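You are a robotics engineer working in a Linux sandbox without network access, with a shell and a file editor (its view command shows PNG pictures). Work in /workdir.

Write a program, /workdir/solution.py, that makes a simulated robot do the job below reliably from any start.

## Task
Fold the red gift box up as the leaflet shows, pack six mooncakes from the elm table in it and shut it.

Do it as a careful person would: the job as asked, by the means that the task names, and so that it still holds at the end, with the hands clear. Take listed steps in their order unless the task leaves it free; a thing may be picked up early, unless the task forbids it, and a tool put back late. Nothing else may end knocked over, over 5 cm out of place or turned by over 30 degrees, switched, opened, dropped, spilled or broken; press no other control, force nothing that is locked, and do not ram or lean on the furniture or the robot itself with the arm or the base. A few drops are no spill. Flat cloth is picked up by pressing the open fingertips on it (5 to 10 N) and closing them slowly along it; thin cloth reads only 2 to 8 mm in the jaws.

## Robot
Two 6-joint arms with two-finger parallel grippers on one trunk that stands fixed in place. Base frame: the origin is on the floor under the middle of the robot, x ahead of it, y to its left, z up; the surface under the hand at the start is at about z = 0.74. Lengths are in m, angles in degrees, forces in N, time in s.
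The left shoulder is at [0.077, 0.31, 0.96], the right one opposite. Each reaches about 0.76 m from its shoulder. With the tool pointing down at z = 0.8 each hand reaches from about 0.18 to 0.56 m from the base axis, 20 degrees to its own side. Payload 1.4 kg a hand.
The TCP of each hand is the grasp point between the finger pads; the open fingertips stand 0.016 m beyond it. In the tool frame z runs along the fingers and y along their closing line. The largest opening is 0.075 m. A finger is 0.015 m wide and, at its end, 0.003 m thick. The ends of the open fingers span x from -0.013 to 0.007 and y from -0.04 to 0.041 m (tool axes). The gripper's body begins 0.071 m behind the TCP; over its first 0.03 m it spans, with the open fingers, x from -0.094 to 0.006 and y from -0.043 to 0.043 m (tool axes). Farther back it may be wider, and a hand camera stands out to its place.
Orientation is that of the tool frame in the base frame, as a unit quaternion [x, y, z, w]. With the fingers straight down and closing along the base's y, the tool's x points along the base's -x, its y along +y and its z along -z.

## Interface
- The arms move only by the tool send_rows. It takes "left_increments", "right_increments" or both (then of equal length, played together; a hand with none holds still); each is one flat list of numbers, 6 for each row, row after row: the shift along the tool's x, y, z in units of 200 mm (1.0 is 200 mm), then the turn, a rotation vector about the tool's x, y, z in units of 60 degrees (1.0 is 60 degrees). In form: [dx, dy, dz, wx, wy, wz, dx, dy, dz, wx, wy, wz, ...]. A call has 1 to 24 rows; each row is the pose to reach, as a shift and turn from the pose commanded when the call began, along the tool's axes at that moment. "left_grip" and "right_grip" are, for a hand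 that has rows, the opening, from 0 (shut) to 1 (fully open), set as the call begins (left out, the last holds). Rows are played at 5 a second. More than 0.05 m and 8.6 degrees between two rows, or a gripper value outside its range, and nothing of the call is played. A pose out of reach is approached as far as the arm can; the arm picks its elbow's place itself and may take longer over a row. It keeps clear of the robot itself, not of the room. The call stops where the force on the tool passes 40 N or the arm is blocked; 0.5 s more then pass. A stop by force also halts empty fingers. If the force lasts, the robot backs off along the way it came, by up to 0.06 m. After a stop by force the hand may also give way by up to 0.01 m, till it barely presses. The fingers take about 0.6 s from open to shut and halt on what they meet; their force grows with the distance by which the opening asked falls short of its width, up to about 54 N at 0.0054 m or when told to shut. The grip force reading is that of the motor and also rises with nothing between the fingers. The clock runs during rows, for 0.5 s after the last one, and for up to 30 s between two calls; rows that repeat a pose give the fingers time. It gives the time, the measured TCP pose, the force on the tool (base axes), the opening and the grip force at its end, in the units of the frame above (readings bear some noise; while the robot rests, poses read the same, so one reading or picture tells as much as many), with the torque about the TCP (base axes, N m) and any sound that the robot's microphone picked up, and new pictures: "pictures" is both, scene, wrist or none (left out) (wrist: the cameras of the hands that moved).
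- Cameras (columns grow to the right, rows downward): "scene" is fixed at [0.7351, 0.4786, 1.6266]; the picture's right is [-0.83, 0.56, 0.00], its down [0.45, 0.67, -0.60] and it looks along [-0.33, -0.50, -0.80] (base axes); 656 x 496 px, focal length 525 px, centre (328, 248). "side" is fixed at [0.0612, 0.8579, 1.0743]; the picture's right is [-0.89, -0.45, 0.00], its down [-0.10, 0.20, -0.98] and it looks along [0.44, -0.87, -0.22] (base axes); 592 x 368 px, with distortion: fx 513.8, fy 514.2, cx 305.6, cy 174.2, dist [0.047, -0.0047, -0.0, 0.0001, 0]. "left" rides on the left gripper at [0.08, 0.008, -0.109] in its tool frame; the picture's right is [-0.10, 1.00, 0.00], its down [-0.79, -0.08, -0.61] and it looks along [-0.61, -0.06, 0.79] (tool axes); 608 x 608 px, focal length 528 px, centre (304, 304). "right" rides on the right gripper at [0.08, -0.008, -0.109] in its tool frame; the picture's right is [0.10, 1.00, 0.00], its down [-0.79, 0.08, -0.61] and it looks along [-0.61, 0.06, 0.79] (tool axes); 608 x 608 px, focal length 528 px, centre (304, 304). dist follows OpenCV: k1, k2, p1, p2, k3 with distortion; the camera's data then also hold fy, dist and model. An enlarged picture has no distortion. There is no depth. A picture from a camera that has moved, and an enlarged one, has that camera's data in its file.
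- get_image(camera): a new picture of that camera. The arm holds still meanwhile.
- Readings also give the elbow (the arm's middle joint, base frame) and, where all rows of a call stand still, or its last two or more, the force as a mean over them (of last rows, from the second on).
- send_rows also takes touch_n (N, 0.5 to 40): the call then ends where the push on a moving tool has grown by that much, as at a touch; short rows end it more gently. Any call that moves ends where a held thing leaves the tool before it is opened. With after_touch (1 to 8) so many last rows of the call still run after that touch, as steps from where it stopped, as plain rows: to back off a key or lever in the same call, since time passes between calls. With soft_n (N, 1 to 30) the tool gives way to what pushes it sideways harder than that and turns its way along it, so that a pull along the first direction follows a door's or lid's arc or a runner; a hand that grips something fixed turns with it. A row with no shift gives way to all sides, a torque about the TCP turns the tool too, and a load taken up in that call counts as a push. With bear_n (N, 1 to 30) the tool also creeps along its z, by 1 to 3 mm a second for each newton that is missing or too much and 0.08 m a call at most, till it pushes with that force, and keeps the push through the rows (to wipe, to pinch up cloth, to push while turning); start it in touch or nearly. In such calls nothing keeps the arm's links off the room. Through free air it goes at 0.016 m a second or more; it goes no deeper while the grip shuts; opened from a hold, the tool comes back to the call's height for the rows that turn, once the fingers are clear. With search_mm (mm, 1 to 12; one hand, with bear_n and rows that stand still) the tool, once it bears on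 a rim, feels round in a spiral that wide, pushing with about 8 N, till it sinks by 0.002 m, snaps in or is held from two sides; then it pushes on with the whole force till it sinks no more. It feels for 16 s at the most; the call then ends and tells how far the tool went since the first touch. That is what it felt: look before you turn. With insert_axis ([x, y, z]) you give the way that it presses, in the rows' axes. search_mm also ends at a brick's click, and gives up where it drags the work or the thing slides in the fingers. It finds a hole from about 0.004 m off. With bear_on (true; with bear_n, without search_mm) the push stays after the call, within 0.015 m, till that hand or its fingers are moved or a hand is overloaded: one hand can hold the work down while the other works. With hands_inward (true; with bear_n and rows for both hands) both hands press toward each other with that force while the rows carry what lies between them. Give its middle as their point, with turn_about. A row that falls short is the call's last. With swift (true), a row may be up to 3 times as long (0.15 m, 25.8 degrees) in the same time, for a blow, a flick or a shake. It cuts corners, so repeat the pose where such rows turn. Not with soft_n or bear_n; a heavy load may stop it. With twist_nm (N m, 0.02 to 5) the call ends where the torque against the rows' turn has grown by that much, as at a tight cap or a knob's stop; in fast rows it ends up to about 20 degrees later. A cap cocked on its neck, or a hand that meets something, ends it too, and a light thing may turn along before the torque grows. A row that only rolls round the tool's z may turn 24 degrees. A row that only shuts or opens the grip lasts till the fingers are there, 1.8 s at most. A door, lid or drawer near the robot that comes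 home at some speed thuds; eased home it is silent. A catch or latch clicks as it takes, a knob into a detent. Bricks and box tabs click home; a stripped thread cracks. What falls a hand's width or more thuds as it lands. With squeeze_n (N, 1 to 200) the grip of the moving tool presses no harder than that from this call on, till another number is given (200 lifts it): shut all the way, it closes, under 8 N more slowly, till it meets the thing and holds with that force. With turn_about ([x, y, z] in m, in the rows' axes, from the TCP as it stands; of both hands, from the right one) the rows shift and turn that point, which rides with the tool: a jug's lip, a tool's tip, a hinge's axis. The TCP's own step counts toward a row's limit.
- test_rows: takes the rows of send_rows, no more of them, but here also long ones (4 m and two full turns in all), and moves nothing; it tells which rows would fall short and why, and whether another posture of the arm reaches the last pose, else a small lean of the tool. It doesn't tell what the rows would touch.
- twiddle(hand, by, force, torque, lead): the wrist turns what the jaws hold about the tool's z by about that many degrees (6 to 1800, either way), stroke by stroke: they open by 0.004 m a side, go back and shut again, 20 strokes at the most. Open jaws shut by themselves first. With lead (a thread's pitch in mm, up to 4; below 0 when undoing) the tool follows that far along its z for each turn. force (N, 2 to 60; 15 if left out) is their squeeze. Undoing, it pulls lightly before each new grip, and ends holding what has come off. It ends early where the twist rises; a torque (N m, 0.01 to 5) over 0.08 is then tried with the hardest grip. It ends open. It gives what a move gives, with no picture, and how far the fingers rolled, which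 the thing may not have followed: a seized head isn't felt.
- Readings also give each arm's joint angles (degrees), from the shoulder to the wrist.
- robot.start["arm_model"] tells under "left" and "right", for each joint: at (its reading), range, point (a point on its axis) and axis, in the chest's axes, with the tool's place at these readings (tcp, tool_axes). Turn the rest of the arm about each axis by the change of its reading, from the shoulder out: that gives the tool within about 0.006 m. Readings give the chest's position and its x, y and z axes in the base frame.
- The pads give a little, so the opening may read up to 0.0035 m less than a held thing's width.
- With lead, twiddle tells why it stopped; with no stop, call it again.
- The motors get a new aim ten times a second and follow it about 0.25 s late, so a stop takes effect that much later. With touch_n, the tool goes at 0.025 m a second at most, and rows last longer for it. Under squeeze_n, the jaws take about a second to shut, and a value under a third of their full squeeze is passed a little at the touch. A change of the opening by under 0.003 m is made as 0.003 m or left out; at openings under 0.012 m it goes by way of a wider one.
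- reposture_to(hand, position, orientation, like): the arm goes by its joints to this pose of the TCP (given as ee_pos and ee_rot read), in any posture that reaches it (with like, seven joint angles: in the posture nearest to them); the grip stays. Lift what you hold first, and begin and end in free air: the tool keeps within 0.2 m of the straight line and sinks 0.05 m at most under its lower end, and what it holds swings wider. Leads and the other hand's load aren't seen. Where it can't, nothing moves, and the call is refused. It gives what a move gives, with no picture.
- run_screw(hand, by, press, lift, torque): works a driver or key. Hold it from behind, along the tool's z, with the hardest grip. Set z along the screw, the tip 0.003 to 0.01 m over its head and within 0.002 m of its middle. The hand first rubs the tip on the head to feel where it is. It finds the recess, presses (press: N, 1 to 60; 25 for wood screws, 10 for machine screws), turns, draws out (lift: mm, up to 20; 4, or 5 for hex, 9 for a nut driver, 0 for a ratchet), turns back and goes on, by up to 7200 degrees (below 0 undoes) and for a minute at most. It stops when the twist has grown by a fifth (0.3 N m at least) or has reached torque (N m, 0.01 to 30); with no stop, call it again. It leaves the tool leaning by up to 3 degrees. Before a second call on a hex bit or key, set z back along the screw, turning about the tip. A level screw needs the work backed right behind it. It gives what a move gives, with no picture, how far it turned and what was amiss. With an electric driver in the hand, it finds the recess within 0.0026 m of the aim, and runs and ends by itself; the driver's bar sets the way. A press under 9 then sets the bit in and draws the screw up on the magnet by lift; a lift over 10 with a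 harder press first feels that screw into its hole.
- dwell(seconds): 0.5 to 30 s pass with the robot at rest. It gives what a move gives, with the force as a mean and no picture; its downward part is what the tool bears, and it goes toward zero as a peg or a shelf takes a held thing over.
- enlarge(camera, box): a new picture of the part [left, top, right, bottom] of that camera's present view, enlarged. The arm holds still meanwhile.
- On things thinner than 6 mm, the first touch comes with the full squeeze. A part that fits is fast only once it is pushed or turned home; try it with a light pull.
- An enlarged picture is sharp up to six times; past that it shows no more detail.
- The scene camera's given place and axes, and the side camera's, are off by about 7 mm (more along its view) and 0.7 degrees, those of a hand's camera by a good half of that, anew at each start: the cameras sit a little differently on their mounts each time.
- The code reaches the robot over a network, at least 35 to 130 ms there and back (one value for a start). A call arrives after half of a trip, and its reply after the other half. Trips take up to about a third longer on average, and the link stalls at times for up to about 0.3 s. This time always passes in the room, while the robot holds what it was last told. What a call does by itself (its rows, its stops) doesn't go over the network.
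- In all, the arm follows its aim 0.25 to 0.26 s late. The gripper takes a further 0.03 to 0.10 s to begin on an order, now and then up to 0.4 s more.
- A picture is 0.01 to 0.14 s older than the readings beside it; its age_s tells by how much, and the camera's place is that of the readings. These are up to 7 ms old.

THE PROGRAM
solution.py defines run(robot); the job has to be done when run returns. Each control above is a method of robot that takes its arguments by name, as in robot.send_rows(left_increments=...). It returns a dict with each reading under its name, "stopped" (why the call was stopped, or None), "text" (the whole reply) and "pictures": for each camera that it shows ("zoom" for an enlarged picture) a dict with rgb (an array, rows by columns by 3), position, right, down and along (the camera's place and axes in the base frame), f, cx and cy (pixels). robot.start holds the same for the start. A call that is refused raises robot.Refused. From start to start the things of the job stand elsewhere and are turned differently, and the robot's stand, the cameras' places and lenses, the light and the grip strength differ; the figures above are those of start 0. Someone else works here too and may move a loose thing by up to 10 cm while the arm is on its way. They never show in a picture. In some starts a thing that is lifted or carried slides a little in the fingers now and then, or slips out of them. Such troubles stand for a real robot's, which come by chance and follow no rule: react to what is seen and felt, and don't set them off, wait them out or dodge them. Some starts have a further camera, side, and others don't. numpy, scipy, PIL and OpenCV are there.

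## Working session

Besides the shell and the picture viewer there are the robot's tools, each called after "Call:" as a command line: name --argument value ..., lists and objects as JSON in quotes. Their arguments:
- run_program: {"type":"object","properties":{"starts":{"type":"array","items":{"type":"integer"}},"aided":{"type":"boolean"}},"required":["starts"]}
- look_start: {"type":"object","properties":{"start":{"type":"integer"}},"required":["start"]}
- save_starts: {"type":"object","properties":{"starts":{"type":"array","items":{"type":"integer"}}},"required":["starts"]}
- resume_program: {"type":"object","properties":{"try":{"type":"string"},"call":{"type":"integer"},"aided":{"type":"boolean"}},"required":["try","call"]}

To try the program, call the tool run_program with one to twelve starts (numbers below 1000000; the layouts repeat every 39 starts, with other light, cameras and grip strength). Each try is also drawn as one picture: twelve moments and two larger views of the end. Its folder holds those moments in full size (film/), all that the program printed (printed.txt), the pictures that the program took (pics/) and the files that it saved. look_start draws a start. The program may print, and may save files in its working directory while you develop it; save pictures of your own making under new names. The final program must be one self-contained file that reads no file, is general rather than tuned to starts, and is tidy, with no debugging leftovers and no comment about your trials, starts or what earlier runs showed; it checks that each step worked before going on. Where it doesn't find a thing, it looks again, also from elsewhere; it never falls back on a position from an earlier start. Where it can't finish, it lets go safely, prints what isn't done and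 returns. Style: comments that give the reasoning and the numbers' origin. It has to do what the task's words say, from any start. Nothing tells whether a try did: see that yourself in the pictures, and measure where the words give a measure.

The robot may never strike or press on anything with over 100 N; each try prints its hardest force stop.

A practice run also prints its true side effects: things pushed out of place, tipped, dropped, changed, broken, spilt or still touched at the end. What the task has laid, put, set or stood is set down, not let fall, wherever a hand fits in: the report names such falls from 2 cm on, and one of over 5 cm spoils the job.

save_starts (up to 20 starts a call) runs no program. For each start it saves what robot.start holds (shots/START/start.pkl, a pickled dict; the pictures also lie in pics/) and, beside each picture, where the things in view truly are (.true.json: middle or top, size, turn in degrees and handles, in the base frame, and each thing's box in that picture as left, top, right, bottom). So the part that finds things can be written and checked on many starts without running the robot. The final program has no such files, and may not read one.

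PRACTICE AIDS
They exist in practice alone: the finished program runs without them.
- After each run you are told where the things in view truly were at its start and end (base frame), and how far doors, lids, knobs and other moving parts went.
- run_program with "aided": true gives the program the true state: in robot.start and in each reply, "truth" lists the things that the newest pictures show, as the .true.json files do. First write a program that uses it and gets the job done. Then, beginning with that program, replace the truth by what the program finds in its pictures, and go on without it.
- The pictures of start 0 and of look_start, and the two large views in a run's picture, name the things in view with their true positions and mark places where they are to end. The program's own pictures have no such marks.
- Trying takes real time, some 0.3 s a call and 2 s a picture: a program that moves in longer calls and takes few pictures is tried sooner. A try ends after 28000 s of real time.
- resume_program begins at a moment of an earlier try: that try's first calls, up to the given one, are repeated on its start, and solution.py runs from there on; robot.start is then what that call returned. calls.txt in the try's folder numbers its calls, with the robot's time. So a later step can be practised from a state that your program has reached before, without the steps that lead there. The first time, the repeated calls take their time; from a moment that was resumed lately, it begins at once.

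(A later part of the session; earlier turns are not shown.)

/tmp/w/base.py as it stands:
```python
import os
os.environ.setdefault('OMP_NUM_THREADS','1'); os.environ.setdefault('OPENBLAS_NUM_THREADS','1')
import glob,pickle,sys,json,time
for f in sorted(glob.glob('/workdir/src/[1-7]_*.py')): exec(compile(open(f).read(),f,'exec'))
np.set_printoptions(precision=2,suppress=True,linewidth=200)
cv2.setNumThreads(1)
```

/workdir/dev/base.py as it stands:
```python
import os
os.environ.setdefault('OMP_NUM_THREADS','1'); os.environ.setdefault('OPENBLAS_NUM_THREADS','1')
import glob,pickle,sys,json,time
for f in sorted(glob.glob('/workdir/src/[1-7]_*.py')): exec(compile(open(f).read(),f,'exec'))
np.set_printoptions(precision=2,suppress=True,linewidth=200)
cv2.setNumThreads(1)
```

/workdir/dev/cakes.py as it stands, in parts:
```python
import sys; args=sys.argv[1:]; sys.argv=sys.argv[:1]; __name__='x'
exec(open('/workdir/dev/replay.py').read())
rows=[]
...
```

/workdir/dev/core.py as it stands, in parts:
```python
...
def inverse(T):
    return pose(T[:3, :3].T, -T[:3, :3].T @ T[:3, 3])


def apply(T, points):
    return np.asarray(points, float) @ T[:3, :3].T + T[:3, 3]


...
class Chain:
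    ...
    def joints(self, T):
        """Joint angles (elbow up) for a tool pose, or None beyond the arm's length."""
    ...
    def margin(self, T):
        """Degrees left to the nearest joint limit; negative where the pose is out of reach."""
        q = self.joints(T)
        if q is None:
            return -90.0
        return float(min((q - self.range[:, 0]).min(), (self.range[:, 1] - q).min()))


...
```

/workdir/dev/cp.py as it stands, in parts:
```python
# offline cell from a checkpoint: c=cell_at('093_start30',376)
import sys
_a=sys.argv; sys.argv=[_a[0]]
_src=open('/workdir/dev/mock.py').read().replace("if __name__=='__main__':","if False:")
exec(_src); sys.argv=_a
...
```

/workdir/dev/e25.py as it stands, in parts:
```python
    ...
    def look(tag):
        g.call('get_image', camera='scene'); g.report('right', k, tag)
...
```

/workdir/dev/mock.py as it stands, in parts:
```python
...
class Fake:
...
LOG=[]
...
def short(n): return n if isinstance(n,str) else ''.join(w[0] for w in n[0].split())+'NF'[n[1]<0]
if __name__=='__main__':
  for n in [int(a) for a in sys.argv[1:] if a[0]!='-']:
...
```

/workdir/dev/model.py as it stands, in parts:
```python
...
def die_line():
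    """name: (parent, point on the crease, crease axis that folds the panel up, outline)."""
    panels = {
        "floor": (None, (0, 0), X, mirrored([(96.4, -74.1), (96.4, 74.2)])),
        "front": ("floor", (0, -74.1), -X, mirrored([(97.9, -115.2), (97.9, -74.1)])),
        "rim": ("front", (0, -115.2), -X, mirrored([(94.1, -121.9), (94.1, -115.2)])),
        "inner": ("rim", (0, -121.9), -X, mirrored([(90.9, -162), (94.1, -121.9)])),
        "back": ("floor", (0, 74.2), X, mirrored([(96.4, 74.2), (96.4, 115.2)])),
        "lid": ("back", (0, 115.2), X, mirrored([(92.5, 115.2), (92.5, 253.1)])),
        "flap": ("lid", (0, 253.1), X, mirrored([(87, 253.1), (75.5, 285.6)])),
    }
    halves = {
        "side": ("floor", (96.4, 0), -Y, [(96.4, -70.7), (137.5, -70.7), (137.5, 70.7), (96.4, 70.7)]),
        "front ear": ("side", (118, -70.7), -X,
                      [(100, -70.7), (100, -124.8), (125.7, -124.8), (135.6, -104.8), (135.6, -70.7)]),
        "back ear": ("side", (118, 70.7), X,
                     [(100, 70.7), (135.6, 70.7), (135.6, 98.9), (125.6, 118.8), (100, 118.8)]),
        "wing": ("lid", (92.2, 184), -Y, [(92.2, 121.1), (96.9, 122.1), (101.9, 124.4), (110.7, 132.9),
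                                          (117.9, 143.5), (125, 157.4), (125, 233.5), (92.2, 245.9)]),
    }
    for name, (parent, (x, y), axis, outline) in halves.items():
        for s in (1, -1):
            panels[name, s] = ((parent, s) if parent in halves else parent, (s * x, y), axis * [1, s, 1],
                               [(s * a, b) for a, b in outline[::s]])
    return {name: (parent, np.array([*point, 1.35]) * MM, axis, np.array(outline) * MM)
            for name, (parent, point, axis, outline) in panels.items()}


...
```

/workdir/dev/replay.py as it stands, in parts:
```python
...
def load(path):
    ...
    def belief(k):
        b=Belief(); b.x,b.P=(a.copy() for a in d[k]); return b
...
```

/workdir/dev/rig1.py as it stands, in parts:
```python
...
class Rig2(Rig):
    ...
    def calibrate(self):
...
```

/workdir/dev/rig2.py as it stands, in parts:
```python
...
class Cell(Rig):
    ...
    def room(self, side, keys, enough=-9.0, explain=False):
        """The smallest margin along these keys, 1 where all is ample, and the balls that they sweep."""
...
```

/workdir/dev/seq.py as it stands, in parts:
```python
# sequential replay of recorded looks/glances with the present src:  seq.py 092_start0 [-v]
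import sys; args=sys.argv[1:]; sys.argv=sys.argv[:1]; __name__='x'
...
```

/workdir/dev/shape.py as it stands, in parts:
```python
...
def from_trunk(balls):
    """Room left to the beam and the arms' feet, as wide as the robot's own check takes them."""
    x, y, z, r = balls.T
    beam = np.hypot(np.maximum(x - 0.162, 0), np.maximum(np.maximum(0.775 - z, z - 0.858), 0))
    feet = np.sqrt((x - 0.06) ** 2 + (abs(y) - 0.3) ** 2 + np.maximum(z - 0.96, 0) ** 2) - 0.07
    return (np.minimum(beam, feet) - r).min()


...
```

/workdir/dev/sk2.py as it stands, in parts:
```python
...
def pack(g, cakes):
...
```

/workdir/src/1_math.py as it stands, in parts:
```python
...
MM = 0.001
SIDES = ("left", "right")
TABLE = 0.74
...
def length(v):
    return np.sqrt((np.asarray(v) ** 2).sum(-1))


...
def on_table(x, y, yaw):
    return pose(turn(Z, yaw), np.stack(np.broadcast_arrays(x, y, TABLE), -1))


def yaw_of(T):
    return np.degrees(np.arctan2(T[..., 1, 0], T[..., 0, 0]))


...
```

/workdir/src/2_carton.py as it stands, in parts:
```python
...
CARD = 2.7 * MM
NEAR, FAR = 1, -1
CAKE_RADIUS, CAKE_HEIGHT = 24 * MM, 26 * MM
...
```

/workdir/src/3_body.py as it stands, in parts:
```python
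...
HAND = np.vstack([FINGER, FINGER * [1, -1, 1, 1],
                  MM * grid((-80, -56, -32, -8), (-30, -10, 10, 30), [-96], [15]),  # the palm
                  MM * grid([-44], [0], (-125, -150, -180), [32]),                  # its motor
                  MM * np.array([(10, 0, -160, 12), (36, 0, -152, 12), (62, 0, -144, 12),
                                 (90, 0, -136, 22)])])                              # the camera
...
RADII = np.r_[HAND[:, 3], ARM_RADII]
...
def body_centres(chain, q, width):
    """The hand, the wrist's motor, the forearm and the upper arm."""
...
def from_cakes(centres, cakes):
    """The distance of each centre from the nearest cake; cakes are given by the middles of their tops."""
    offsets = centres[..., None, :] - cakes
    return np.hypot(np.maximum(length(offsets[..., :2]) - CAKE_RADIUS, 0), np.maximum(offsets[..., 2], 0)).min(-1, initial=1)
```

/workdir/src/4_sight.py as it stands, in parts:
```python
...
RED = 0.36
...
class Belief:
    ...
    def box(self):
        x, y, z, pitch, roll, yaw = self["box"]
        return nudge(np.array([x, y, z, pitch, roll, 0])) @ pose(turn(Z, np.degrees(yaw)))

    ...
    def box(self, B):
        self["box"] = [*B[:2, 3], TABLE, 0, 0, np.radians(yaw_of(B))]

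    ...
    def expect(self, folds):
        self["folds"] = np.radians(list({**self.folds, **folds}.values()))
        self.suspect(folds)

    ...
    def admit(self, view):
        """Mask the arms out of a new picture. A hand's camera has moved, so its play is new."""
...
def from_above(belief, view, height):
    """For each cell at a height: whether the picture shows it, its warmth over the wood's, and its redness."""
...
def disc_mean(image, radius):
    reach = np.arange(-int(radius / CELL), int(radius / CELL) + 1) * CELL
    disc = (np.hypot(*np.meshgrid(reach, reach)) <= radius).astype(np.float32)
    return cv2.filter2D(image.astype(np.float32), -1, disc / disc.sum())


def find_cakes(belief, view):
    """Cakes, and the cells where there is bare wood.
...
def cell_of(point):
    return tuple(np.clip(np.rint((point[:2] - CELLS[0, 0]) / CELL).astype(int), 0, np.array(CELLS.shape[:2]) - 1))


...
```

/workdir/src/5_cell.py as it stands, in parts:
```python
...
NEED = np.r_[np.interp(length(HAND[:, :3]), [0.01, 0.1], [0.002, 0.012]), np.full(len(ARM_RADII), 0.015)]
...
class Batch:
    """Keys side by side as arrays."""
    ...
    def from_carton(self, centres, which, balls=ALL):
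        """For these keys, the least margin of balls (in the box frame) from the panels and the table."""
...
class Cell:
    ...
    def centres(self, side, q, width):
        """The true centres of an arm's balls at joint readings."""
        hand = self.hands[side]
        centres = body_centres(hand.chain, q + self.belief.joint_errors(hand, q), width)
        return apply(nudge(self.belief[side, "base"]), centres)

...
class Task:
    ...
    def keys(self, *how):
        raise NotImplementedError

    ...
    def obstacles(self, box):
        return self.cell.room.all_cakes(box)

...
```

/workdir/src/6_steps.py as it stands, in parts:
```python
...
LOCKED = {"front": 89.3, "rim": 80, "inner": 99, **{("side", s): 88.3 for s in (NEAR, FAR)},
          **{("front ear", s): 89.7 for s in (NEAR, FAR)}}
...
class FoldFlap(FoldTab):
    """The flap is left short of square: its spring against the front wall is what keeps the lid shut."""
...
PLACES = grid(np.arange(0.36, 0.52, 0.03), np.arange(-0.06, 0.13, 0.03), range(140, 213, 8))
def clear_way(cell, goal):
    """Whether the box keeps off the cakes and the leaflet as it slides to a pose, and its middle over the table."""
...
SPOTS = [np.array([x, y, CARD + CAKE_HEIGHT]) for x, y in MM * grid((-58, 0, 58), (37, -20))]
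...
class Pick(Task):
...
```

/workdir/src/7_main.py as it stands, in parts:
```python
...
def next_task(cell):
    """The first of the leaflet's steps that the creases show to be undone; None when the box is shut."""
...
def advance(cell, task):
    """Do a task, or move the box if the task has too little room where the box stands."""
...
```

```bash
cd /workdir && cat > dev/pack.py <<'E'
# pack-only dry run: python3 dev/pack.py 34 12 [-v]
import sys
_a=sys.argv; sys.argv=[_a[0]]+[a for a in _a if a=='-v']
exec(open('/workdir/dev/mock.py').read().replace("if __name__=='__main__':","if False:")); sys.argv=_a
def prepack(n):
    r=Fake(n); c=Cell(r); c.calibrate()
    c.belief.expect({**LOCKED,'back':12,'lid':15,'flap':71,**{(k,s):86 for k in ('wing','back ear') for s in (NEAR,FAR)}}); c.clicks=2
    costs=length((PLACES-FoldFlap.place)/[0.4,0.5,200])+3*np.maximum(c.room.edge+0.105-PLACES[:,0],0)
    for k in np.argsort(costs):
        if clear_way(c,on_table(*PLACES[k])): c.belief.box=on_table(*PLACES[k]); break
    return c
if __name__=='__main__':
  for n in [int(a) for a in sys.argv[1:] if a[0]!='-']:
    print('==',n,end=' '); C0=time.process_time(); LOG.clear(); c=prepack(n); c.look()
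    print('   at',c.belief.box[:2,3],round(yaw_of(c.belief.box)%360),[k[:2].round(2).tolist() for k in c.room.loose])
    for _ in range(14):
        t=next_task(c)
        if not isinstance(t,Pack): break
        try: advance(c,t)
        except Trouble as e: print('   T',t.name,e)
        c.look()
    print('  ',' '.join('%s:%.1f'%(short(a).replace('cake ','c'),b) for a,b in LOG),'sim %.0f cpu %.0f'%(c.robot.t,time.process_time()-C0),flush=True)
E
timeout 500 python3 dev/pack.py 34 12 8 11 13 36 -v 2>&1 | cut -c1-150
```

```text
== 34 box [0.401, 0.068] 192.0 edge 0.18 end -0.48 leaflet x 0.55 6 cakes
   at [0.42 0.06] 164 [[0.46, 0.28], [0.47, -0.28], [0.21, 0.23], [0.33, -0.34], [0.34, 0.31], [0.23, -0.18]]
  cake 1                  0.65 right (18, 180) 1.05 ((18, 150, 0), np.float64(1.02)) t=4 cpu=0.8 
  cake 2                  0.62 left (8, 195) 1.05 ((8, 60, 0), np.float64(0.85)) t=25 cpu=1.3 
  cake 3                  0.63 left (18, 105) 1.02 ((18, 195, 0), np.float64(1.06)) t=46 cpu=1.7 
  cake 4                  0.63 right (18, 105) 1.02 ((18, 225, 0), np.float64(1.02)) t=65 cpu=2.1 
  cake 5                  0.44 right (8, 120) 0.44 ((8, 210, 0), np.float64(1.03)) t=92 cpu=2.5 
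  cake 6                 -0.62 right (53, 300) -0.55 ((53, 180, 0), np.float64(-0.35)) t=116 cpu=2.8 
   c1:0.6 c2:0.6 c3:0.6 c4:0.6 c5:0.4 c6:-0.6 sim 139 cpu 3
== 12 box [0.515, 0.106] 152.0 edge 0.35 end -0.43 leaflet x 0.77 6 cakes
   at [0.45 0.06] 164 [[0.48, 0.34], [0.75, -0.2], [0.44, -0.26], [0.59, 0.34], [0.55, -0.26], [0.68, 0.34]]
  cake 1                  0.66 left (18, 195) 1.03 ((18, 150, 0), np.float64(1.02)) t=4 cpu=0.5 
  cake 2                  0.63 right (30, 225) 1.05 ((30, 240, 0), np.float64(0.86)) t=24 cpu=0.8 
  cake 3                  0.65 left (18, 270) 1.06 ((18, 165, 0), np.float64(1.05)) t=43 cpu=1.1 
  cake 4                  0.64 right (18, 180) 1.04 ((18, 225, 0), np.float64(0.97)) t=65 cpu=1.3 
  cake 5                  0.48 left (30, 195) 0.44 ((30, 150, 0), np.float64(0.54)) t=86 cpu=1.5 
  cake 6                 -0.36 right (53, 225) -0.26 ((53, 180, 0), np.float64(-0.35)) t=107 cpu=1.7 
   c1:0.7 c2:0.6 c3:0.6 c4:0.6 c5:0.5 c6:-0.4 sim 130 cpu 2
== 8 box [0.482, 0.062] 169.0 edge 0.31 end -0.46 leaflet x 0.70 6 cakes
   at [0.42 0.06] 164 [[0.74, -0.26], [0.55, -0.26], [0.47, -0.26], [0.72, 0.33], [0.56, 0.32], [0.45, 0.29]]
  cake 1                  0.66 left (18, 195) 1.05 ((18, 150, 0), np.float64(1.02)) t=4 cpu=0.5 
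  cake 2                  0.62 right (30, 225) 1.05 ((30, 240, 0), np.float64(0.87)) t=23 cpu=0.9 
  cake 3                  0.65 right (18, 180) 1.03 ((18, 195, 0), np.float64(1.05)) t=43 cpu=1.2 
  cake 4                  0.64 left (18, 270) 1.05 ((18, 225, 0), np.float64(1.02)) t=62 cpu=1.4 
  cake 5                  0.15 left (40, 195) 0.48 ((40, 165, 0), np.float64(0.14)) t=83 cpu=1.6 
  cake 6                 -0.09 right (47, 210) -0.09 ((47, 180, 0), np.float64(0.05)) t=104 cpu=1.8 
   c1:0.7 c2:0.6 c3:0.6 c4:0.6 c5:0.2 c6:-0.1 sim 128 cpu 2
== 11 box [0.477, 0.005] 157.0 edge 0.30 end -0.52 leaflet x 0.70 6 cakes
   at [0.42 0.06] 164 [[0.53, 0.26], [0.7, 0.16], [0.44, 0.26], [0.54, -0.37], [0.4, -0.36], [0.58, -0.26]]
  cake 1                  0.66 right (18, 195) 1.04 ((18, 150, 0), np.float64(1.02)) t=4 cpu=0.5 
  cake 2                  0.63 left (8, 225) 1.04 ((8, 60, 0), np.float64(0.82)) t=25 cpu=0.9 
  cake 3                  0.65 right (18, 195) 1.05 ((18, 195, 0), np.float64(1.05)) t=49 cpu=1.3 
  cake 4                  0.64 left (18, 270) 1.05 ((18, 225, 0), np.float64(1.02)) t=70 cpu=1.6 
  cake 5                  0.64 right (18, 105) 1.04 ((18, 225, 0), np.float64(0.78)) t=91 cpu=1.8 
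  cake 6                  0.11 left (40, 180) 0.37 ((40, 165, 0), np.float64(0.1)) t=116 cpu=2.0 
   c1:0.7 c2:0.6 c3:0.7 c4:0.6 c5:0.6 c6:0.1 sim 135 cpu 2
== 13 box [0.387, 0.036] 153.0 edge 0.21 end -0.49 leaflet x 0.61 6 cakes
   at [0.42 0.06] 164 [[0.44, -0.3], [0.35, -0.31], [0.35, 0.26], [0.48, -0.18], [0.54, 0.27], [0.46, 0.3]]
  cake 1                  0.65 left (18, 195) 1.05 ((18, 150, 0), np.float64(1.02)) t=4 cpu=0.6 
  cake 2                  0.62 left (8, 195) 1.05 ((8, 60, 0), np.float64(0.84)) t=23 cpu=1.1 
  cake 3                  0.64 right (18, 255) 1.04 ((18, 195, 0), np.float64(1.05)) t=45 cpu=1.5 
  cake 4                  0.64 right (18, 120) 1.02 ((18, 225, 0), np.float64(1.02)) t=66 cpu=1.8 
  cake 5                  0.63 left (18, 105) 1.03 ((18, 225, 0), np.float64(0.76)) t=91 cpu=2.1 
  cake 6                  0.62 right (8, 165) 1.03 ((8, 210, 0), np.float64(0.72)) t=112 cpu=2.3 
   c1:0.7 c2:0.6 c3:0.6 c4:0.6 c5:0.6 c6:0.6 sim 134 cpu 2
== 36 box [0.538, 0.086] 196.0 edge 0.30 end -0.44 leaflet x 0.73 6 cakes
   at [0.42 0.06] 164 [[0.46, -0.25], [0.55, -0.26], [0.68, -0.25], [0.54, 0.34], [0.66, 0.3], [0.44, 0.29]]
  cake 1                  0.66 right (18, 195) 1.05 ((18, 150, 0), np.float64(1.02)) t=4 cpu=0.6 
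  cake 2                  0.64 left (30, 195) 1.02 ((30, 135, 0), np.float64(0.95)) t=24 cpu=1.0 
  cake 3                  0.65 left (18, 195) 1.05 ((18, 195, 0), np.float64(1.06)) t=44 cpu=1.3 
  cake 4                  0.65 right (18, 120) 1.04 ((18, 225, 0), np.float64(1.02)) t=63 cpu=1.6 
  cake 5                  0.64 left (18, 270) 1.05 ((18, 225, 0), np.float64(0.78)) t=86 cpu=1.9 
  cake 6                  0.09 right (40, 195) 1.03 ((40, 165, 0), np.float64(0.08)) t=107 cpu=2.1 
   c1:0.7 c2:0.6 c3:0.7 c4:0.6 c5:0.6 c6:0.1 sim 129 cpu 2
```

```bash
cd /workdir && cat > /tmp/t2.py <<'E'
exec(open('/workdir/dev/pack.py').read().replace("if __name__=='__main__':\n  for","if False:\n  for"))
def parts(c,side,keys,cakes):
    b=Batch(keys,c.belief.folds); box=c.belief.box; q,cmd=c.joints(side,b,box); h=c.hands[side]; w=np.arange(len(keys))
    if not np.isfinite(q).all(): return None
    cen=c.centres(side,q,b.width); aim_=body_centres(h.chain,cmd,b.width)
    sp=((np.minimum(q-h.chain.range[:,0],h.chain.range[:,1]-q)-[3,3,12,3,8,3])/[12,12,25,12,12,12])
    return dict(spare=sp.min(0),carton=b.from_carton(apply(inverse(box),cen),w).min(),trunk=((from_trunk(aim_[:,:-4])-RADII[:-4]-.006)/.02).min(),cam=((length(aim_[:,len(HAND)-1,None]-aim_[:,-3:]).min(1)-.08)/.03).min(),cakes=((from_cakes(cen,cakes)-RADII)/(NEED+.002)).min(),room=c.room.margin(cen).min())
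for n,xy in ((34,(.23,-.18)),(34,(.21,.23)),(12,(.75,-.2)),(8,(.74,-.26))):
    c=prepack(n); cake=min(c.room.loose,key=lambda k:length(k[:2]-xy)); p=Pick(c,cake); side=SIDES[int(xy[1]<0)]; print(cake,side)
    res=[]
    for tilt in (0,8,18,30,40,47,53,58):
      for az in range(0,360,15):
        r=parts(c,side,p.keys(tilt,az),p.obstacles(c.belief.box))
        if r: res.append((min(np.min(v) for v in r.values()),tilt,az,r))
    for s,t,a,r in sorted(res,key=lambda x:-x[0])[:3]: print('  %.2f'%s,t,a,{k:np.round(v,1).tolist() for k,v in r.items()})
print(c.hands['left'].chain.range)
E
python3 /tmp/t2.py
```

```text
box [0.401, 0.068] 192.0 edge 0.18 end -0.48 leaflet x 0.55 6 cakes
[ 0.23 -0.18  0.77] right
  0.52 0 135 {'spare': [12.3, 6.5, 0.5, 3.3, 6.7, 2.7], 'carton': 1.1, 'trunk': 0.5, 'cam': 5.0, 'cakes': 6.9, 'room': 6.1}
  0.44 8 120 {'spare': [11.6, 6.5, 0.5, 3.0, 6.0, 0.6], 'carton': 1.4, 'trunk': 0.4, 'cam': 6.3, 'cakes': 7.0, 'room': 6.0}
  0.42 0 120 {'spare': [12.3, 6.3, 0.4, 3.2, 6.7, 1.4], 'carton': 2.2, 'trunk': 0.5, 'cam': 5.7, 'cakes': 6.1, 'room': 5.9}
box [0.401, 0.068] 192.0 edge 0.18 end -0.48 leaflet x 0.55 6 cakes
[0.21 0.23 0.77] left
  -0.03 0 240 {'spare': [13.1, 6.1, 0.3, 3.2, 6.7, 4.9], 'carton': 5.7, 'trunk': -0.0, 'cam': 2.7, 'cakes': 4.3, 'room': 18.0}
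  -0.03 0 225 {'spare': [13.0, 6.3, 0.4, 3.2, 6.7, 6.0], 'carton': 5.7, 'trunk': -0.0, 'cam': 1.9, 'cakes': 4.9, 'room': 17.3}
  -0.03 0 210 {'spare': [12.8, 6.4, 0.5, 3.2, 6.7, 7.0], 'carton': 4.9, 'trunk': -0.0, 'cam': 1.1, 'cakes': 4.1, 'room': 17.0}
box [0.515, 0.106] 152.0 edge 0.35 end -0.43 leaflet x 0.77 6 cakes
[ 0.75 -0.2   0.77] right
  -0.25 53 225 {'spare': [12.2, 2.2, 0.2, 5.1, 4.9, 8.2], 'carton': -0.3, 'trunk': 10.2, 'cam': 10.2, 'cakes': 1.3, 'room': 3.0}
  -0.25 53 210 {'spare': [12.6, 2.9, 0.9, 6.1, 6.1, 9.2], 'carton': -0.3, 'trunk': 9.9, 'cam': 10.3, 'cakes': 0.1, 'room': 2.6}
  -0.25 53 195 {'spare': [12.9, 2.8, 0.9, 6.0, 5.9, 9.0], 'carton': -0.3, 'trunk': 10.0, 'cam': 10.3, 'cakes': 1.7, 'room': 2.2}
box [0.482, 0.062] 169.0 edge 0.31 end -0.46 leaflet x 0.70 6 cakes
[ 0.74 -0.26  0.77] right
  -0.09 47 210 {'spare': [12.2, 2.6, 0.4, 4.8, 5.9, 8.8], 'carton': 1.2, 'trunk': 10.2, 'cam': 9.5, 'cakes': 0.5, 'room': -0.1}
  -0.25 53 225 {'spare': [11.8, 2.8, 0.8, 5.6, 4.5, 7.8], 'carton': -0.3, 'trunk': 10.1, 'cam': 10.4, 'cakes': 3.0, 'room': 0.0}
  -0.25 53 210 {'spare': [12.1, 3.3, 1.3, 6.5, 5.8, 8.9], 'carton': -0.3, 'trunk': 9.8, 'cam': 10.3, 'cakes': 0.3, 'room': -0.1}
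[[-148.  173.]
 [ -88.  118.]
 [   2.  175.]
 [ -88.   88.]
 [   2.  178.]
 [-118.  118.]]
```

```bash
cd /workdir && sed -n '/^class View/,/^def card_edges/p' src/4_sight.py | head -75; grep -n "^CELL\|^RED\|^CAKE" src/*.py; cat > /tmp/t3.py <<'E'
exec(open('/workdir/dev/replay.py').read().replace("if __name__=='__main__':","if False:"))
for run,lo in (('092_start0',400),('093_start30',440)):
  for f in sorted(glob.glob(f'/workdir/runs/{run}/rec/*look*')):
    n=int(f.split('/')[-1][:4])
    if n<lo or (run[2]=='3' and n>470): continue
    d,views,b0,b,room=load(f); tc=[apply(inverse(b.box),np.array(k))[:2]*1000 for k in views[-1].raw['truth']['cakes']]
    print(run,n,d['task'],len(room.packed),'truth in box',[k.round().tolist() for k in tc if abs(k).max()<120])
    for v in views:
        x=b.x.copy(),b.P.copy(); b.admit(v); b.x,b.P=x
        free,warm,red=from_above(b,v,TABLE+CARD+CAKE_HEIGHT); p=disc_mean(free&(warm>.17)&(red<RED),16*MM); fr=disc_mean(free,16*MM); rr=disc_mean(free&(red>RED),16*MM)
        fc=[apply(inverse(b.box),k)[:2]*1000 for k in find_cakes(b,v)[0]]
        print('    ',' '.join('%.1f/%.1f/%.1f'%tuple(a[cell_of(apply(b.box,s))] for a in (p,rr,fr)) for s in SPOTS),[k.round().tolist() for k in fc if abs(k).max()<120])
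E
python3 /tmp/t3.py 2>&1 | sed 's/\.0\b//g; s/, /,/g' | cut -c1-200
```

```text
class View:
    """A picture with its pinhole model. Camera poses have x to the right, y down and z along."""

    def __init__(self, picture, hands, name):
        self.rgb, self.f = picture["rgb"], picture["f"]
        self.hands = [copy.copy(hand) for hand in hands.values()]
        self.hand = next((hand for hand in self.hands if hand.side == name), None)
        # Pixel centres lie at whole numbers in the array, at halves in the camera's data.
        self.centre = np.array([picture["cx"], picture["cy"]]) - 0.5
        self.size = np.array(self.rgb.shape[1::-1])
        axes = np.column_stack([picture[key] for key in ("right", "down", "along")])
        self.given = pose(Rotation.from_matrix(axes).as_matrix(), picture["position"])
        self.mount = inverse(self.hand.read) @ self.given if self.hand else None
        r, g, b = np.log(cv2.GaussianBlur(self.rgb.astype(np.float32), (0, 0), 0.8) + 6).transpose(2, 0, 1)
        self.red, self.warm, self.bright = r + b - 2 * g, r - b, r
        self.free = np.ones(self.red.shape, np.uint8)

    def pixels(self, local):
        return self.f * local[..., :2] / np.maximum(local[..., 2:], 1e-3) + self.centre

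    def project(self, camera, points):
        return self.pixels(apply(inverse(camera), points))

    def mask(self, camera, centres, radii):
        """Rule out the part of the picture that these balls cover."""
        local = apply(inverse(camera), centres)
        for (u, v), point, radius in zip(self.pixels(local), local, radii):
            if point[2] > max(radius, 0.5 * length(point)):
                cv2.circle(self.free, (int(u), int(v)), int(self.f * radius * length(point) / point[2] ** 2), 0, -1)

    def edge_distances(self):
        """For each direction of passing from red to not red, how far away the nearest such edge is."""
        red = (self.red > RED).astype(np.uint8)
        red = cv2.morphologyEx(red, cv2.MORPH_OPEN, np.ones((2, 2), np.uint8), anchor=(0, 0))
        edge = (red > cv2.erode(red, np.ones((3, 3), np.uint8))) & (self.free > 0)
        dv, du = np.gradient(cv2.GaussianBlur(np.clip(self.red, 0, 2 * RED), (0, 0), 1.2))
        direction = np.arctan2(-dv[edge], -du[edge]) / (2 * np.pi) * DIRECTIONS
        maps = []
        for k in range(DIRECTIONS):
            others = np.ones_like(red)
            others[edge] = abs((direction - k + DIRECTIONS / 2) % DIRECTIONS - DIRECTIONS / 2) > 1
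            maps.append(cv2.distanceTransform(others, cv2.DIST_L2, 3))
        return np.array(maps)

    def trace(self, points, tangents):
        """Pixels, outward normals, foreshortening and pixels a metre of edge points in the camera's frame."""
        pixels = self.pixels(points)
        scale = self.f / np.maximum(points[..., 2], 1e-3)
        way = (self.pixels(points + MM * tangents) - pixels) / (MM * scale[..., None])
        inside = (abs(pixels - self.size / 2) < self.size / 2 - 4).all(-1) & (points[..., 2] > 0.05)
        pixels = np.where(inside[..., None], pixels, 0)
        u, v = np.moveaxis(np.rint(pixels).astype(int), -1, 0)
        return pixels, unit(way[..., ::-1] * [-1, 1]), length(way) * inside * self.free[v, u], scale

    def agreement(self, points, tangents, tolerance):
        """How well each edge point is borne out (0 to 1), and its weight."""
        pixels, normals, weight, scale = self.trace(points, tangents)
        u, v = np.moveaxis(np.rint(pixels).astype(int), -1, 0)
        k = np.rint(np.arctan2(normals[..., 1], normals[..., 0]) / (2 * np.pi) * DIRECTIONS).astype(int)
        miss = (self.edge_distances[k % DIRECTIONS, v, u] / (tolerance * scale + 1)) ** 2
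        return np.maximum(1 - miss, 0), weight


def finger_apex(brightness, guess):
    """The pixel of a dark fingertip's top near a guess; None where it isn't clear."""
    u, v = np.rint(guess).astype(int)
    left, top = u - 60, v - 70
    patch = cv2.resize(brightness[top:v + 70, left:u + 60], None, fx=4, fy=4)
    dark, bright = np.percentile(patch[-80:], 8), np.percentile(patch[:80], 25)
    if bright < 1.3 * dark + 8:
        return None
    finger = cv2.morphologyEx((patch < (dark + bright) / 2).astype(np.uint8), cv2.MORPH_OPEN, np.ones((13, 13)))
    _, labels, stats, _ = cv2.connectedComponentsWithStats(finger)
    rows, columns = np.nonzero(labels == 1 + stats[1:, cv2.CC_STAT_AREA].argmax())
src/2_carton.py:10:CAKE_RADIUS, CAKE_HEIGHT = 24 * MM, 26 * MM
src/4_sight.py:8:RED = 0.36
src/4_sight.py:447:CELL = 2 * MM
src/4_sight.py:448:CELLS = np.stack(np.meshgrid(np.arange(0.1, 0.8, CELL), np.arange(-0.64, 0.52, CELL), indexing="ij"), -1)
src/6_steps.py:776:CAKE_SQUEEZE = 4  # cakes keep a dent from 7 N on
092_start0 402 flap 0 truth in box []
     0/1/1 0/1/1 -0/1/1 0/1/1 0/1/1 -0/1/1 []
     0/1/1 0/1/1 0/1/1 -0/1/1 -0/1/1 0/1/1 []
     0/1/1 0/1/1 0/1/1 -0/1/1 -0/1/1 -0/1/1 []
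092_start0 415 cake 1 1 truth in box [[-62,28]]
     1/0/1 -0/1/1 0/1/1 0/1/1 0/1/1 -0/1/1 [[-58,33]]
     1/0/1 -0/1/1 0/1/1 0/1/1 0/1/1 -0/1/1 [[-65,33]]
     0.9/0/1 0/1/1 0/1/1 0/1/1 0/1/1 -0/1/1 []
092_start0 427 cake 2 2 truth in box [[-62,29],[-64,-27]]
     1/0/1 1/0/1 0/1/1 0/1/1 0/1/1 0/1/1 [[-58,32],[-61,-19]]
     1/0/1 1/0/1 0/1/1 -0/1/1 0/1/1 0/1/1 [[-64,33],[-67,-21]]
     1/0/1 1/0/1 0/1/1 0/1/1 0/1/1 0/1/1 [[-64,-26]]
092_start0 440 cake 3 3 truth in box [[-62,29],[-64,-27],[-3,28]]
     1/-0/1 1/0/1 1/0/1 -0/1/1 0/1/1 0/1/1 [[0,33],[-58,31],[-61,-18]]
     1/-0/1 1/0/1 0.8/0.1/1 -0/1/1 0/1/1 0/1/1 [[-7,32],[-64,34],[-67,-21]]
     1/-0/1 1/0/1 0.9/0/1 0/1/1 0/1/1 -0/1/1 [[-1,30],[-64,-26]]
092_start0 448 cake 4 3 truth in box [[-62,29],[-64,-27],[-3,28]]
     1/0/1 1/0/1 0.9/0/1 -0/1/1 0/1/1 -0/1/1 [[0,33],[-58,31],[-61,-19]]
     1/0/1 1/0/1 0.8/0.1/1 0/1/1 0/1/1 0/1/1 [[-7,32],[-64,34],[-67,-21]]
     1/0/1 1/0/1 0.9/0/1 0/1/1 0/1/1 -0/1/1 [[-1,30],[-63,-26]]
092_start0 461 cake 4 4 truth in box [[-62,29],[-64,-26],[-3,29],[-5,-24]]
     1/-0/1 1/0/1 1/0/1 1/-0/1 -0/1/1 0/1/1 [[0,31],[-1,-17],[-58,31],[-61,-19]]
     1/0/1 1/0/1 0.8/0/1 1/0/1 0/1/1 0/1/1 [[-9,30],[-10,-18],[-64,34],[-67,-20]]
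     1/0/1 1/0/1 0.9/0/1 1/0/1 0/1/1 0/1/1 [[-1,28],[-3,-19],[-57,9],[-64,-26]]
092_start0 474 cake 5 5 truth in box [[-62,29],[-64,-27],[-3,29],[-5,-24],[56,36]]
     1/0/1 1/0/1 0.9/0/1 1/0/1 1/0/1 0/1/1 [[61,40],[1,31],[-1,-17],[-58,31],[-61,-18]]
     1/0/1 1/0/1 0.8/0.1/1 1/0/1 0.6/0/1 0/1/1 [[-8,30],[-10,-18],[-64,34],[-67,-20]]
     0.9/0/1 1/0/1 0.9/0/1 1/0/1 0.9/0/1 0/1/1 [[-2,28],[-4,-25],[-58,9],[-64,-27]]
092_start0 486 cake 6 6 truth in box [[-62,29],[-64,-27],[-3,29],[-5,-24],[56,36],[52,-24]]
     1/-0/1 1/0/1 1/0/1 1/0/1 1/0/1 1/0/1 [[60,40],[56,-20],[1,31],[-1,-17],[-58,31],[-60,-19]]
     1/0/1 1/0/1 0.9/0/1 1/0/1 0.6/0/1 0.8/0/1 [[38,-20],[-9,31],[-11,-18],[-63,34],[-67,-20]]
     0.9/-0/1 1/0/1 0.9/-0/1 1/0/1 0.9/0/1 0.9/0/1 [[53,-16],[-1,28],[-4,-24],[-64,-27]]
092_start0 497 Carry 6 truth in box [[-63,29],[-65,-26],[-3,29],[-5,-24],[55,36],[51,-24]]
     1/0/1 1/0/1 1/0/1 1/0/1 1/0/1 1/0/1 [[61,40],[56,-21],[1,31],[-0,-19],[-58,31],[-60,-20]]
     0.9/0/1 1/0/1 0.6/0.1/1 0.9/0/1 0.1/-0/1 0.4/0/1 [[-10,28],[-8,-15],[-64,34],[-66,-14]]
     0.9/-0/1 0.9/0/1 0.9/0/1 1/0/1 0.9/0/1 0.9/0/1 [[53,-16],[-2,27],[-5,-25],[-60,12],[-65,-28]]
092_start0 523 ShutLid 6 truth in box [[-63,28],[-66,-26],[-5,29],[-5,-24],[55,37],[50,-25]]
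     0.5/0.5/1 0/0.9/1 0.6/0.4/1 0/0.6/1 0.4/0.6/1 0.2/0.8/1 []
     1/0/1 0.1/0.9/1 0.2/0.8/1 0.2/0.8/1 0.2/0.8/1 0.3/0.7/1 []
     0.1/0.9/1 1/0/1 0.1/0.9/1 0.2/0.8/1 0.1/0.9/1 0.2/0.8/1 []
093_start30 445 cake 1 1 truth in box [[-59,38]]
     0.8/0/1 0/1/1 0/1/1 0/1/1 0/0.2/0.2 -0/1/1 [[-65,36]]
     1/0/1 0/1/1 0/1/1 0/1/1 0/1/1 -0/1/1 [[-65,37]]
     1/0/1 0/1/1 0/1/1 -0/1/1 -0/1/1 -0/1/1 []
093_start30 458 cake 2 2 truth in box [[-62,41],[-102,100],[-25,-97]]
     0.8/0/1 0/1/1 0/1/1 0/1/1 -0/1/1 0/0.4/0.4 [[-66,38],[-108,104]]
     1/-0/1 0/0.5/0.5 0/0.4/0.4 -0/0/0 0/0/0 -0/0/0 [[-66,39],[-107,103]]
     0.9/0.1/1 0/1/1 0/1/1 0/1/1 0/1/1 -0/1/1 []
093_start30 466 cake 3 2 truth in box [[-62,40],[-102,99],[-24,-98]]
     0.8/0/1 0/1/1 0/1/1 0/1/1 0/1/1 0/1/1 [[-26,-102],[-66,38],[-108,103]]
     1/-0/1 -0/1/1 0/1/1 0/1/1 -0/1/1 -0/1/1 [[-66,38],[-106,97]]
     1/0/1 -0/1/1 0/1/1 0/1/1 -0/1/1 0/1/1 []
```

```bash
cd /workdir; wc -l src/*.py; ls dev; ls -t | head -20; cat src/1_math.py
```

```text
   189 src/1_math.py
   109 src/2_carton.py
    78 src/3_body.py
   555 src/4_sight.py
   515 src/5_cell.py
   899 src/6_steps.py
    84 src/7_main.py
  2429 total
apex.py
b.sh
ba.py
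base.py
cakes.py
core.py
cp.py
dog.py
e1.py
e10.py
e11.py
e12.py
e13.py
e14.py
e15.py
e16.py
e17.py
e18.py
e19.py
e2.py
e20.py
e21.py
e22.py
e23.py
e24.py
e25.py
e26.py
e27.py
e28.py
e29.py
e3.py
e30.py
e31.py
e32.py
e33.py
e34.py
e35.py
e36.py
e37.py
e38.py
e39.py
e4.py
e40.py
e41.py
e42.py
e43.py
e44.py
e45.py
e46.py
e47.py
e48.py
e49.py
e5.py
e50.py
e51.py
e52.py
e53.py
e54.py
e55.py
e56.py
e57.py
e6.py
e7.py
e8.py
e9.py
ed.py
est.py
explain.py
fitcol.py
fitcol2.py
fitcol3.py
flat.py
geo.py
harness.py
kin.py
lag.py
last.sh
leaf.py
mk.sh
mock.py
mock0.py
model.py
mont.py
o.sh
off.py
pack.py
plot.py
pnp.py
rect.py
replay.py
rig0.py
rig1.py
rig2.py
seg.sh
seq.py
shape.py
sk.py
sk2.py
sk_old.py
sk_pinch.py
stiff.py
stiff2.py
study.py
study.txt
study2.py
t1.py
tab.py
tabz.py
top.py
vis.py
x.sh
y.sh
dev
src
runs
view
shots
pics
start0
solution.py
"""Fold the red gift box as its leaflet shows, pack six mooncakes in it and shut it.

The cameras track a model of the carton (its pose and all its creases). The program looks, picks
the first step of the leaflet that isn't done, does it and looks again, so a step that failed or
came undone is simply done anew. Lengths are in m, angles in degrees and forces in N, unless a
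name or a comment says otherwise.
"""
import collections
import contextlib
import copy
import functools
import itertools
import re

import cv2
import numpy as np
from scipy import ndimage
from scipy.spatial.distance import cdist
from scipy.spatial.transform import Rotation

X, Y, Z = np.eye(3)
NONE = np.zeros(3)
MM = 0.001
SIDES = ("left", "right")
TABLE = 0.74


class Trouble(Exception):
    """A step can't go on as planned."""


# ------------------------------------------------------------------------------------------------
# Geometry. Poses are 4 x 4 matrices; most helpers also take whole arrays of them.

def length(v):
    return np.sqrt((np.asarray(v) ** 2).sum(-1))


def unit(v):
    return np.asarray(v, float) / np.maximum(length(v), 1e-12)[..., None]


def cross(a, b):
    a, b = np.asarray(a), np.asarray(b)
    return a[..., [1, 2, 0]] * b[..., [2, 0, 1]] - a[..., [2, 0, 1]] * b[..., [1, 2, 0]]


def pose(rotation=np.eye(3), position=NONE):
    T = np.zeros(np.broadcast_shapes(np.shape(rotation)[:-2], np.shape(position)[:-1]) + (4, 4))
    T[..., :3, :3], T[..., :3, 3], T[..., 3, 3] = rotation, position, 1
    return T


def shift(position):
    return pose(position=position)


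def rotate(T, vectors):
    return (T[..., :3, :3] @ np.asarray(vectors, float)[..., None])[..., 0]


def apply(T, points):
    """Each pose moves the point that broadcasting pairs it with."""
    if T.ndim == 2:
        return np.asarray(points, float) @ T[:3, :3].T + T[:3, 3]
    return rotate(T, points) + T[..., :3, 3]


def spread(T, points):
    """Each pose moves all the points."""
    return points @ T[..., :3, :3].swapaxes(-1, -2) + T[..., None, :3, 3]


def inverse(T):
    back = T[..., :3, :3].swapaxes(-1, -2)
    return pose(back, -rotate(back, T[..., :3, 3]))


def hinge(point, axis):
    """The generator of turns about a line."""
    A = np.zeros((4, 4))
    A[:3, :3] = cross(np.eye(3), unit(axis))
    A[:3, 3] = -A[:3, :3] @ point
    return A


def spin(A, degrees):
    """Rodrigues' formula for a generator."""
    angle = np.radians(degrees)[..., None, None]
    return np.eye(A.shape[-1]) + np.sin(angle) * A + (1 - np.cos(angle)) * (A @ A)


def turn(axis, degrees):
    return spin(cross(np.eye(3), unit(axis)), degrees)


def nudge(six):
    """A small motion: a shift and a rotation vector in radians."""
    return pose(turn(six[3:], np.degrees(length(six[3:]))), six[:3])


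def rotvec(T):
    return Rotation.from_matrix(T[..., :3, :3]).as_rotvec()


def on_table(x, y, yaw):
    return pose(turn(Z, yaw), np.stack(np.broadcast_arrays(x, y, TABLE), -1))


def yaw_of(T):
    return np.degrees(np.arctan2(T[..., 1, 0], T[..., 0, 0]))


def blend(A, B, share):
    """Part of the way between two poses on the table."""
    return on_table(*(A[..., k, 3] + share * (B[..., k, 3] - A[..., k, 3]) for k in (0, 1)),
                    yaw_of(A) + share * yaw_of(inverse(A) @ B))


def heading(azimuth, tilt=90):
    """A direction by its azimuth and its tilt from straight down."""
    a, t = np.radians([azimuth, tilt])
    return np.array([np.cos(a) * np.sin(t), np.sin(a) * np.sin(t), -np.cos(t)])


def aim(along, camera_side):
    """Tool axes with the fingers along a direction and the tool's x (the camera) toward a side."""
    z = unit(along)
    x = unit(camera_side - z * np.dot(camera_side, z))
    return np.column_stack([x, cross(z, x), z])


def angle_about(a, b, axis):
    return np.degrees(np.arctan2(cross(a, b) @ axis, (a * b).sum(-1) - (a @ axis) * (b @ axis)))


def grid(*ranges):
    return np.array(list(itertools.product(*ranges)), float)


class Chain:
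    """The six joints of an arm, from robot.start["arm_model"], whose third entry never moves."""

    USED = [0, 1, 3, 4, 5, 6]

    def __init__(self, model, chest):
        self.at, self.range, point, axis = (np.array(model[key])[self.USED]
                                            for key in ("at", "range", "point", "axis"))
        self.point, self.axis = p, a = apply(chest, point), unit(rotate(chest, axis))
        self.hinges = [hinge(*line) for line in zip(p, a)]
        self.tool = chest @ pose(Rotation.from_matrix(np.transpose(model["tool_axes"])).as_matrix(), model["tcp"])
        # The last two axes meet in the wrist point, which makes the inverse a closed form.
        self.wrist = p[5] + a[5] * np.dot(p[4] - p[5], a[5])
        self.wrist_in_tool = apply(inverse(self.tool), self.wrist)

    def forward(self, q):
        """The tool's pose, and a point on each joint's axis with its direction."""
        steps = [spin(A, q[..., j] - self.at[j]) for j, A in enumerate(self.hinges)]
        frames = np.stack(list(itertools.accumulate(steps, np.matmul)), -3)
        return frames[..., 5, :, :] @ self.tool, apply(frames, self.point), rotate(frames, self.axis)

    def joints(self, T):
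        """Joint angles (elbow up) for a tool pose; NaN beyond the arm's length."""
        p, a, n = self.point, self.axis, self.axis[1]
        pan = angle_about(self.wrist - p[0], apply(T, self.wrist_in_tool) - p[0], a[0])
        T = spin(self.hinges[0], -pan) @ T
        pitch = angle_about(self.wrist - p[3], T[..., :3, 2], n)
        reach = apply(T, self.wrist_in_tool) - turn(n, pitch) @ (self.wrist - p[3]) - p[1]
        upper, fore = p[2] - p[1], p[3] - p[2]
        lu, lf, d = (length(cross(v, n)) for v in (upper, fore, reach))
        bend = (d * d - lu * lu - lf * lf) / (2 * lu * lf)
        elbow = np.degrees(np.arccos(np.where(abs(bend) <= 1, bend, np.nan))) - angle_about(upper, fore, n)
        shoulder = angle_about(upper + turn(n, elbow) @ fore, reach, n)
        R = turn(n, -pitch) @ T[..., :3, :3]
        lean = angle_about(self.tool[:3, 2], R[..., 2], a[4])
        roll = angle_about(self.tool[:3, 0], rotate(turn(a[4], -lean), R[..., 0]), a[5])
        q = np.stack([pan, shoulder, elbow * np.sign(a[2] @ n),
                      (pitch - shoulder - elbow) * np.sign(a[3] @ n), lean, roll], -1)
        middle = self.range.mean(1)
        return (self.at + q - middle + 180) % 360 - 180 + middle

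    def weight_torques(self, q):
        """What each joint carries (N m), for link masses that are usual in so light an arm."""
        T, p, a = self.forward(q)
        centres = np.concatenate([(p[..., 1:4, :] + p[..., 2:5, :]) / 2,
                                  spread(T, np.array([self.wrist_in_tool, [-0.044, 0, -0.09]]))], -2)
        weights = -9.81 * np.outer([1.5, 1.0, 0.5, 0.4, 0.75], Z)
        moments = (cross(centres[..., None, :, :] - p[..., None, :], weights) * a[..., None, :]).sum(-1)
        return np.triu(moments, -1).sum(-1)
```

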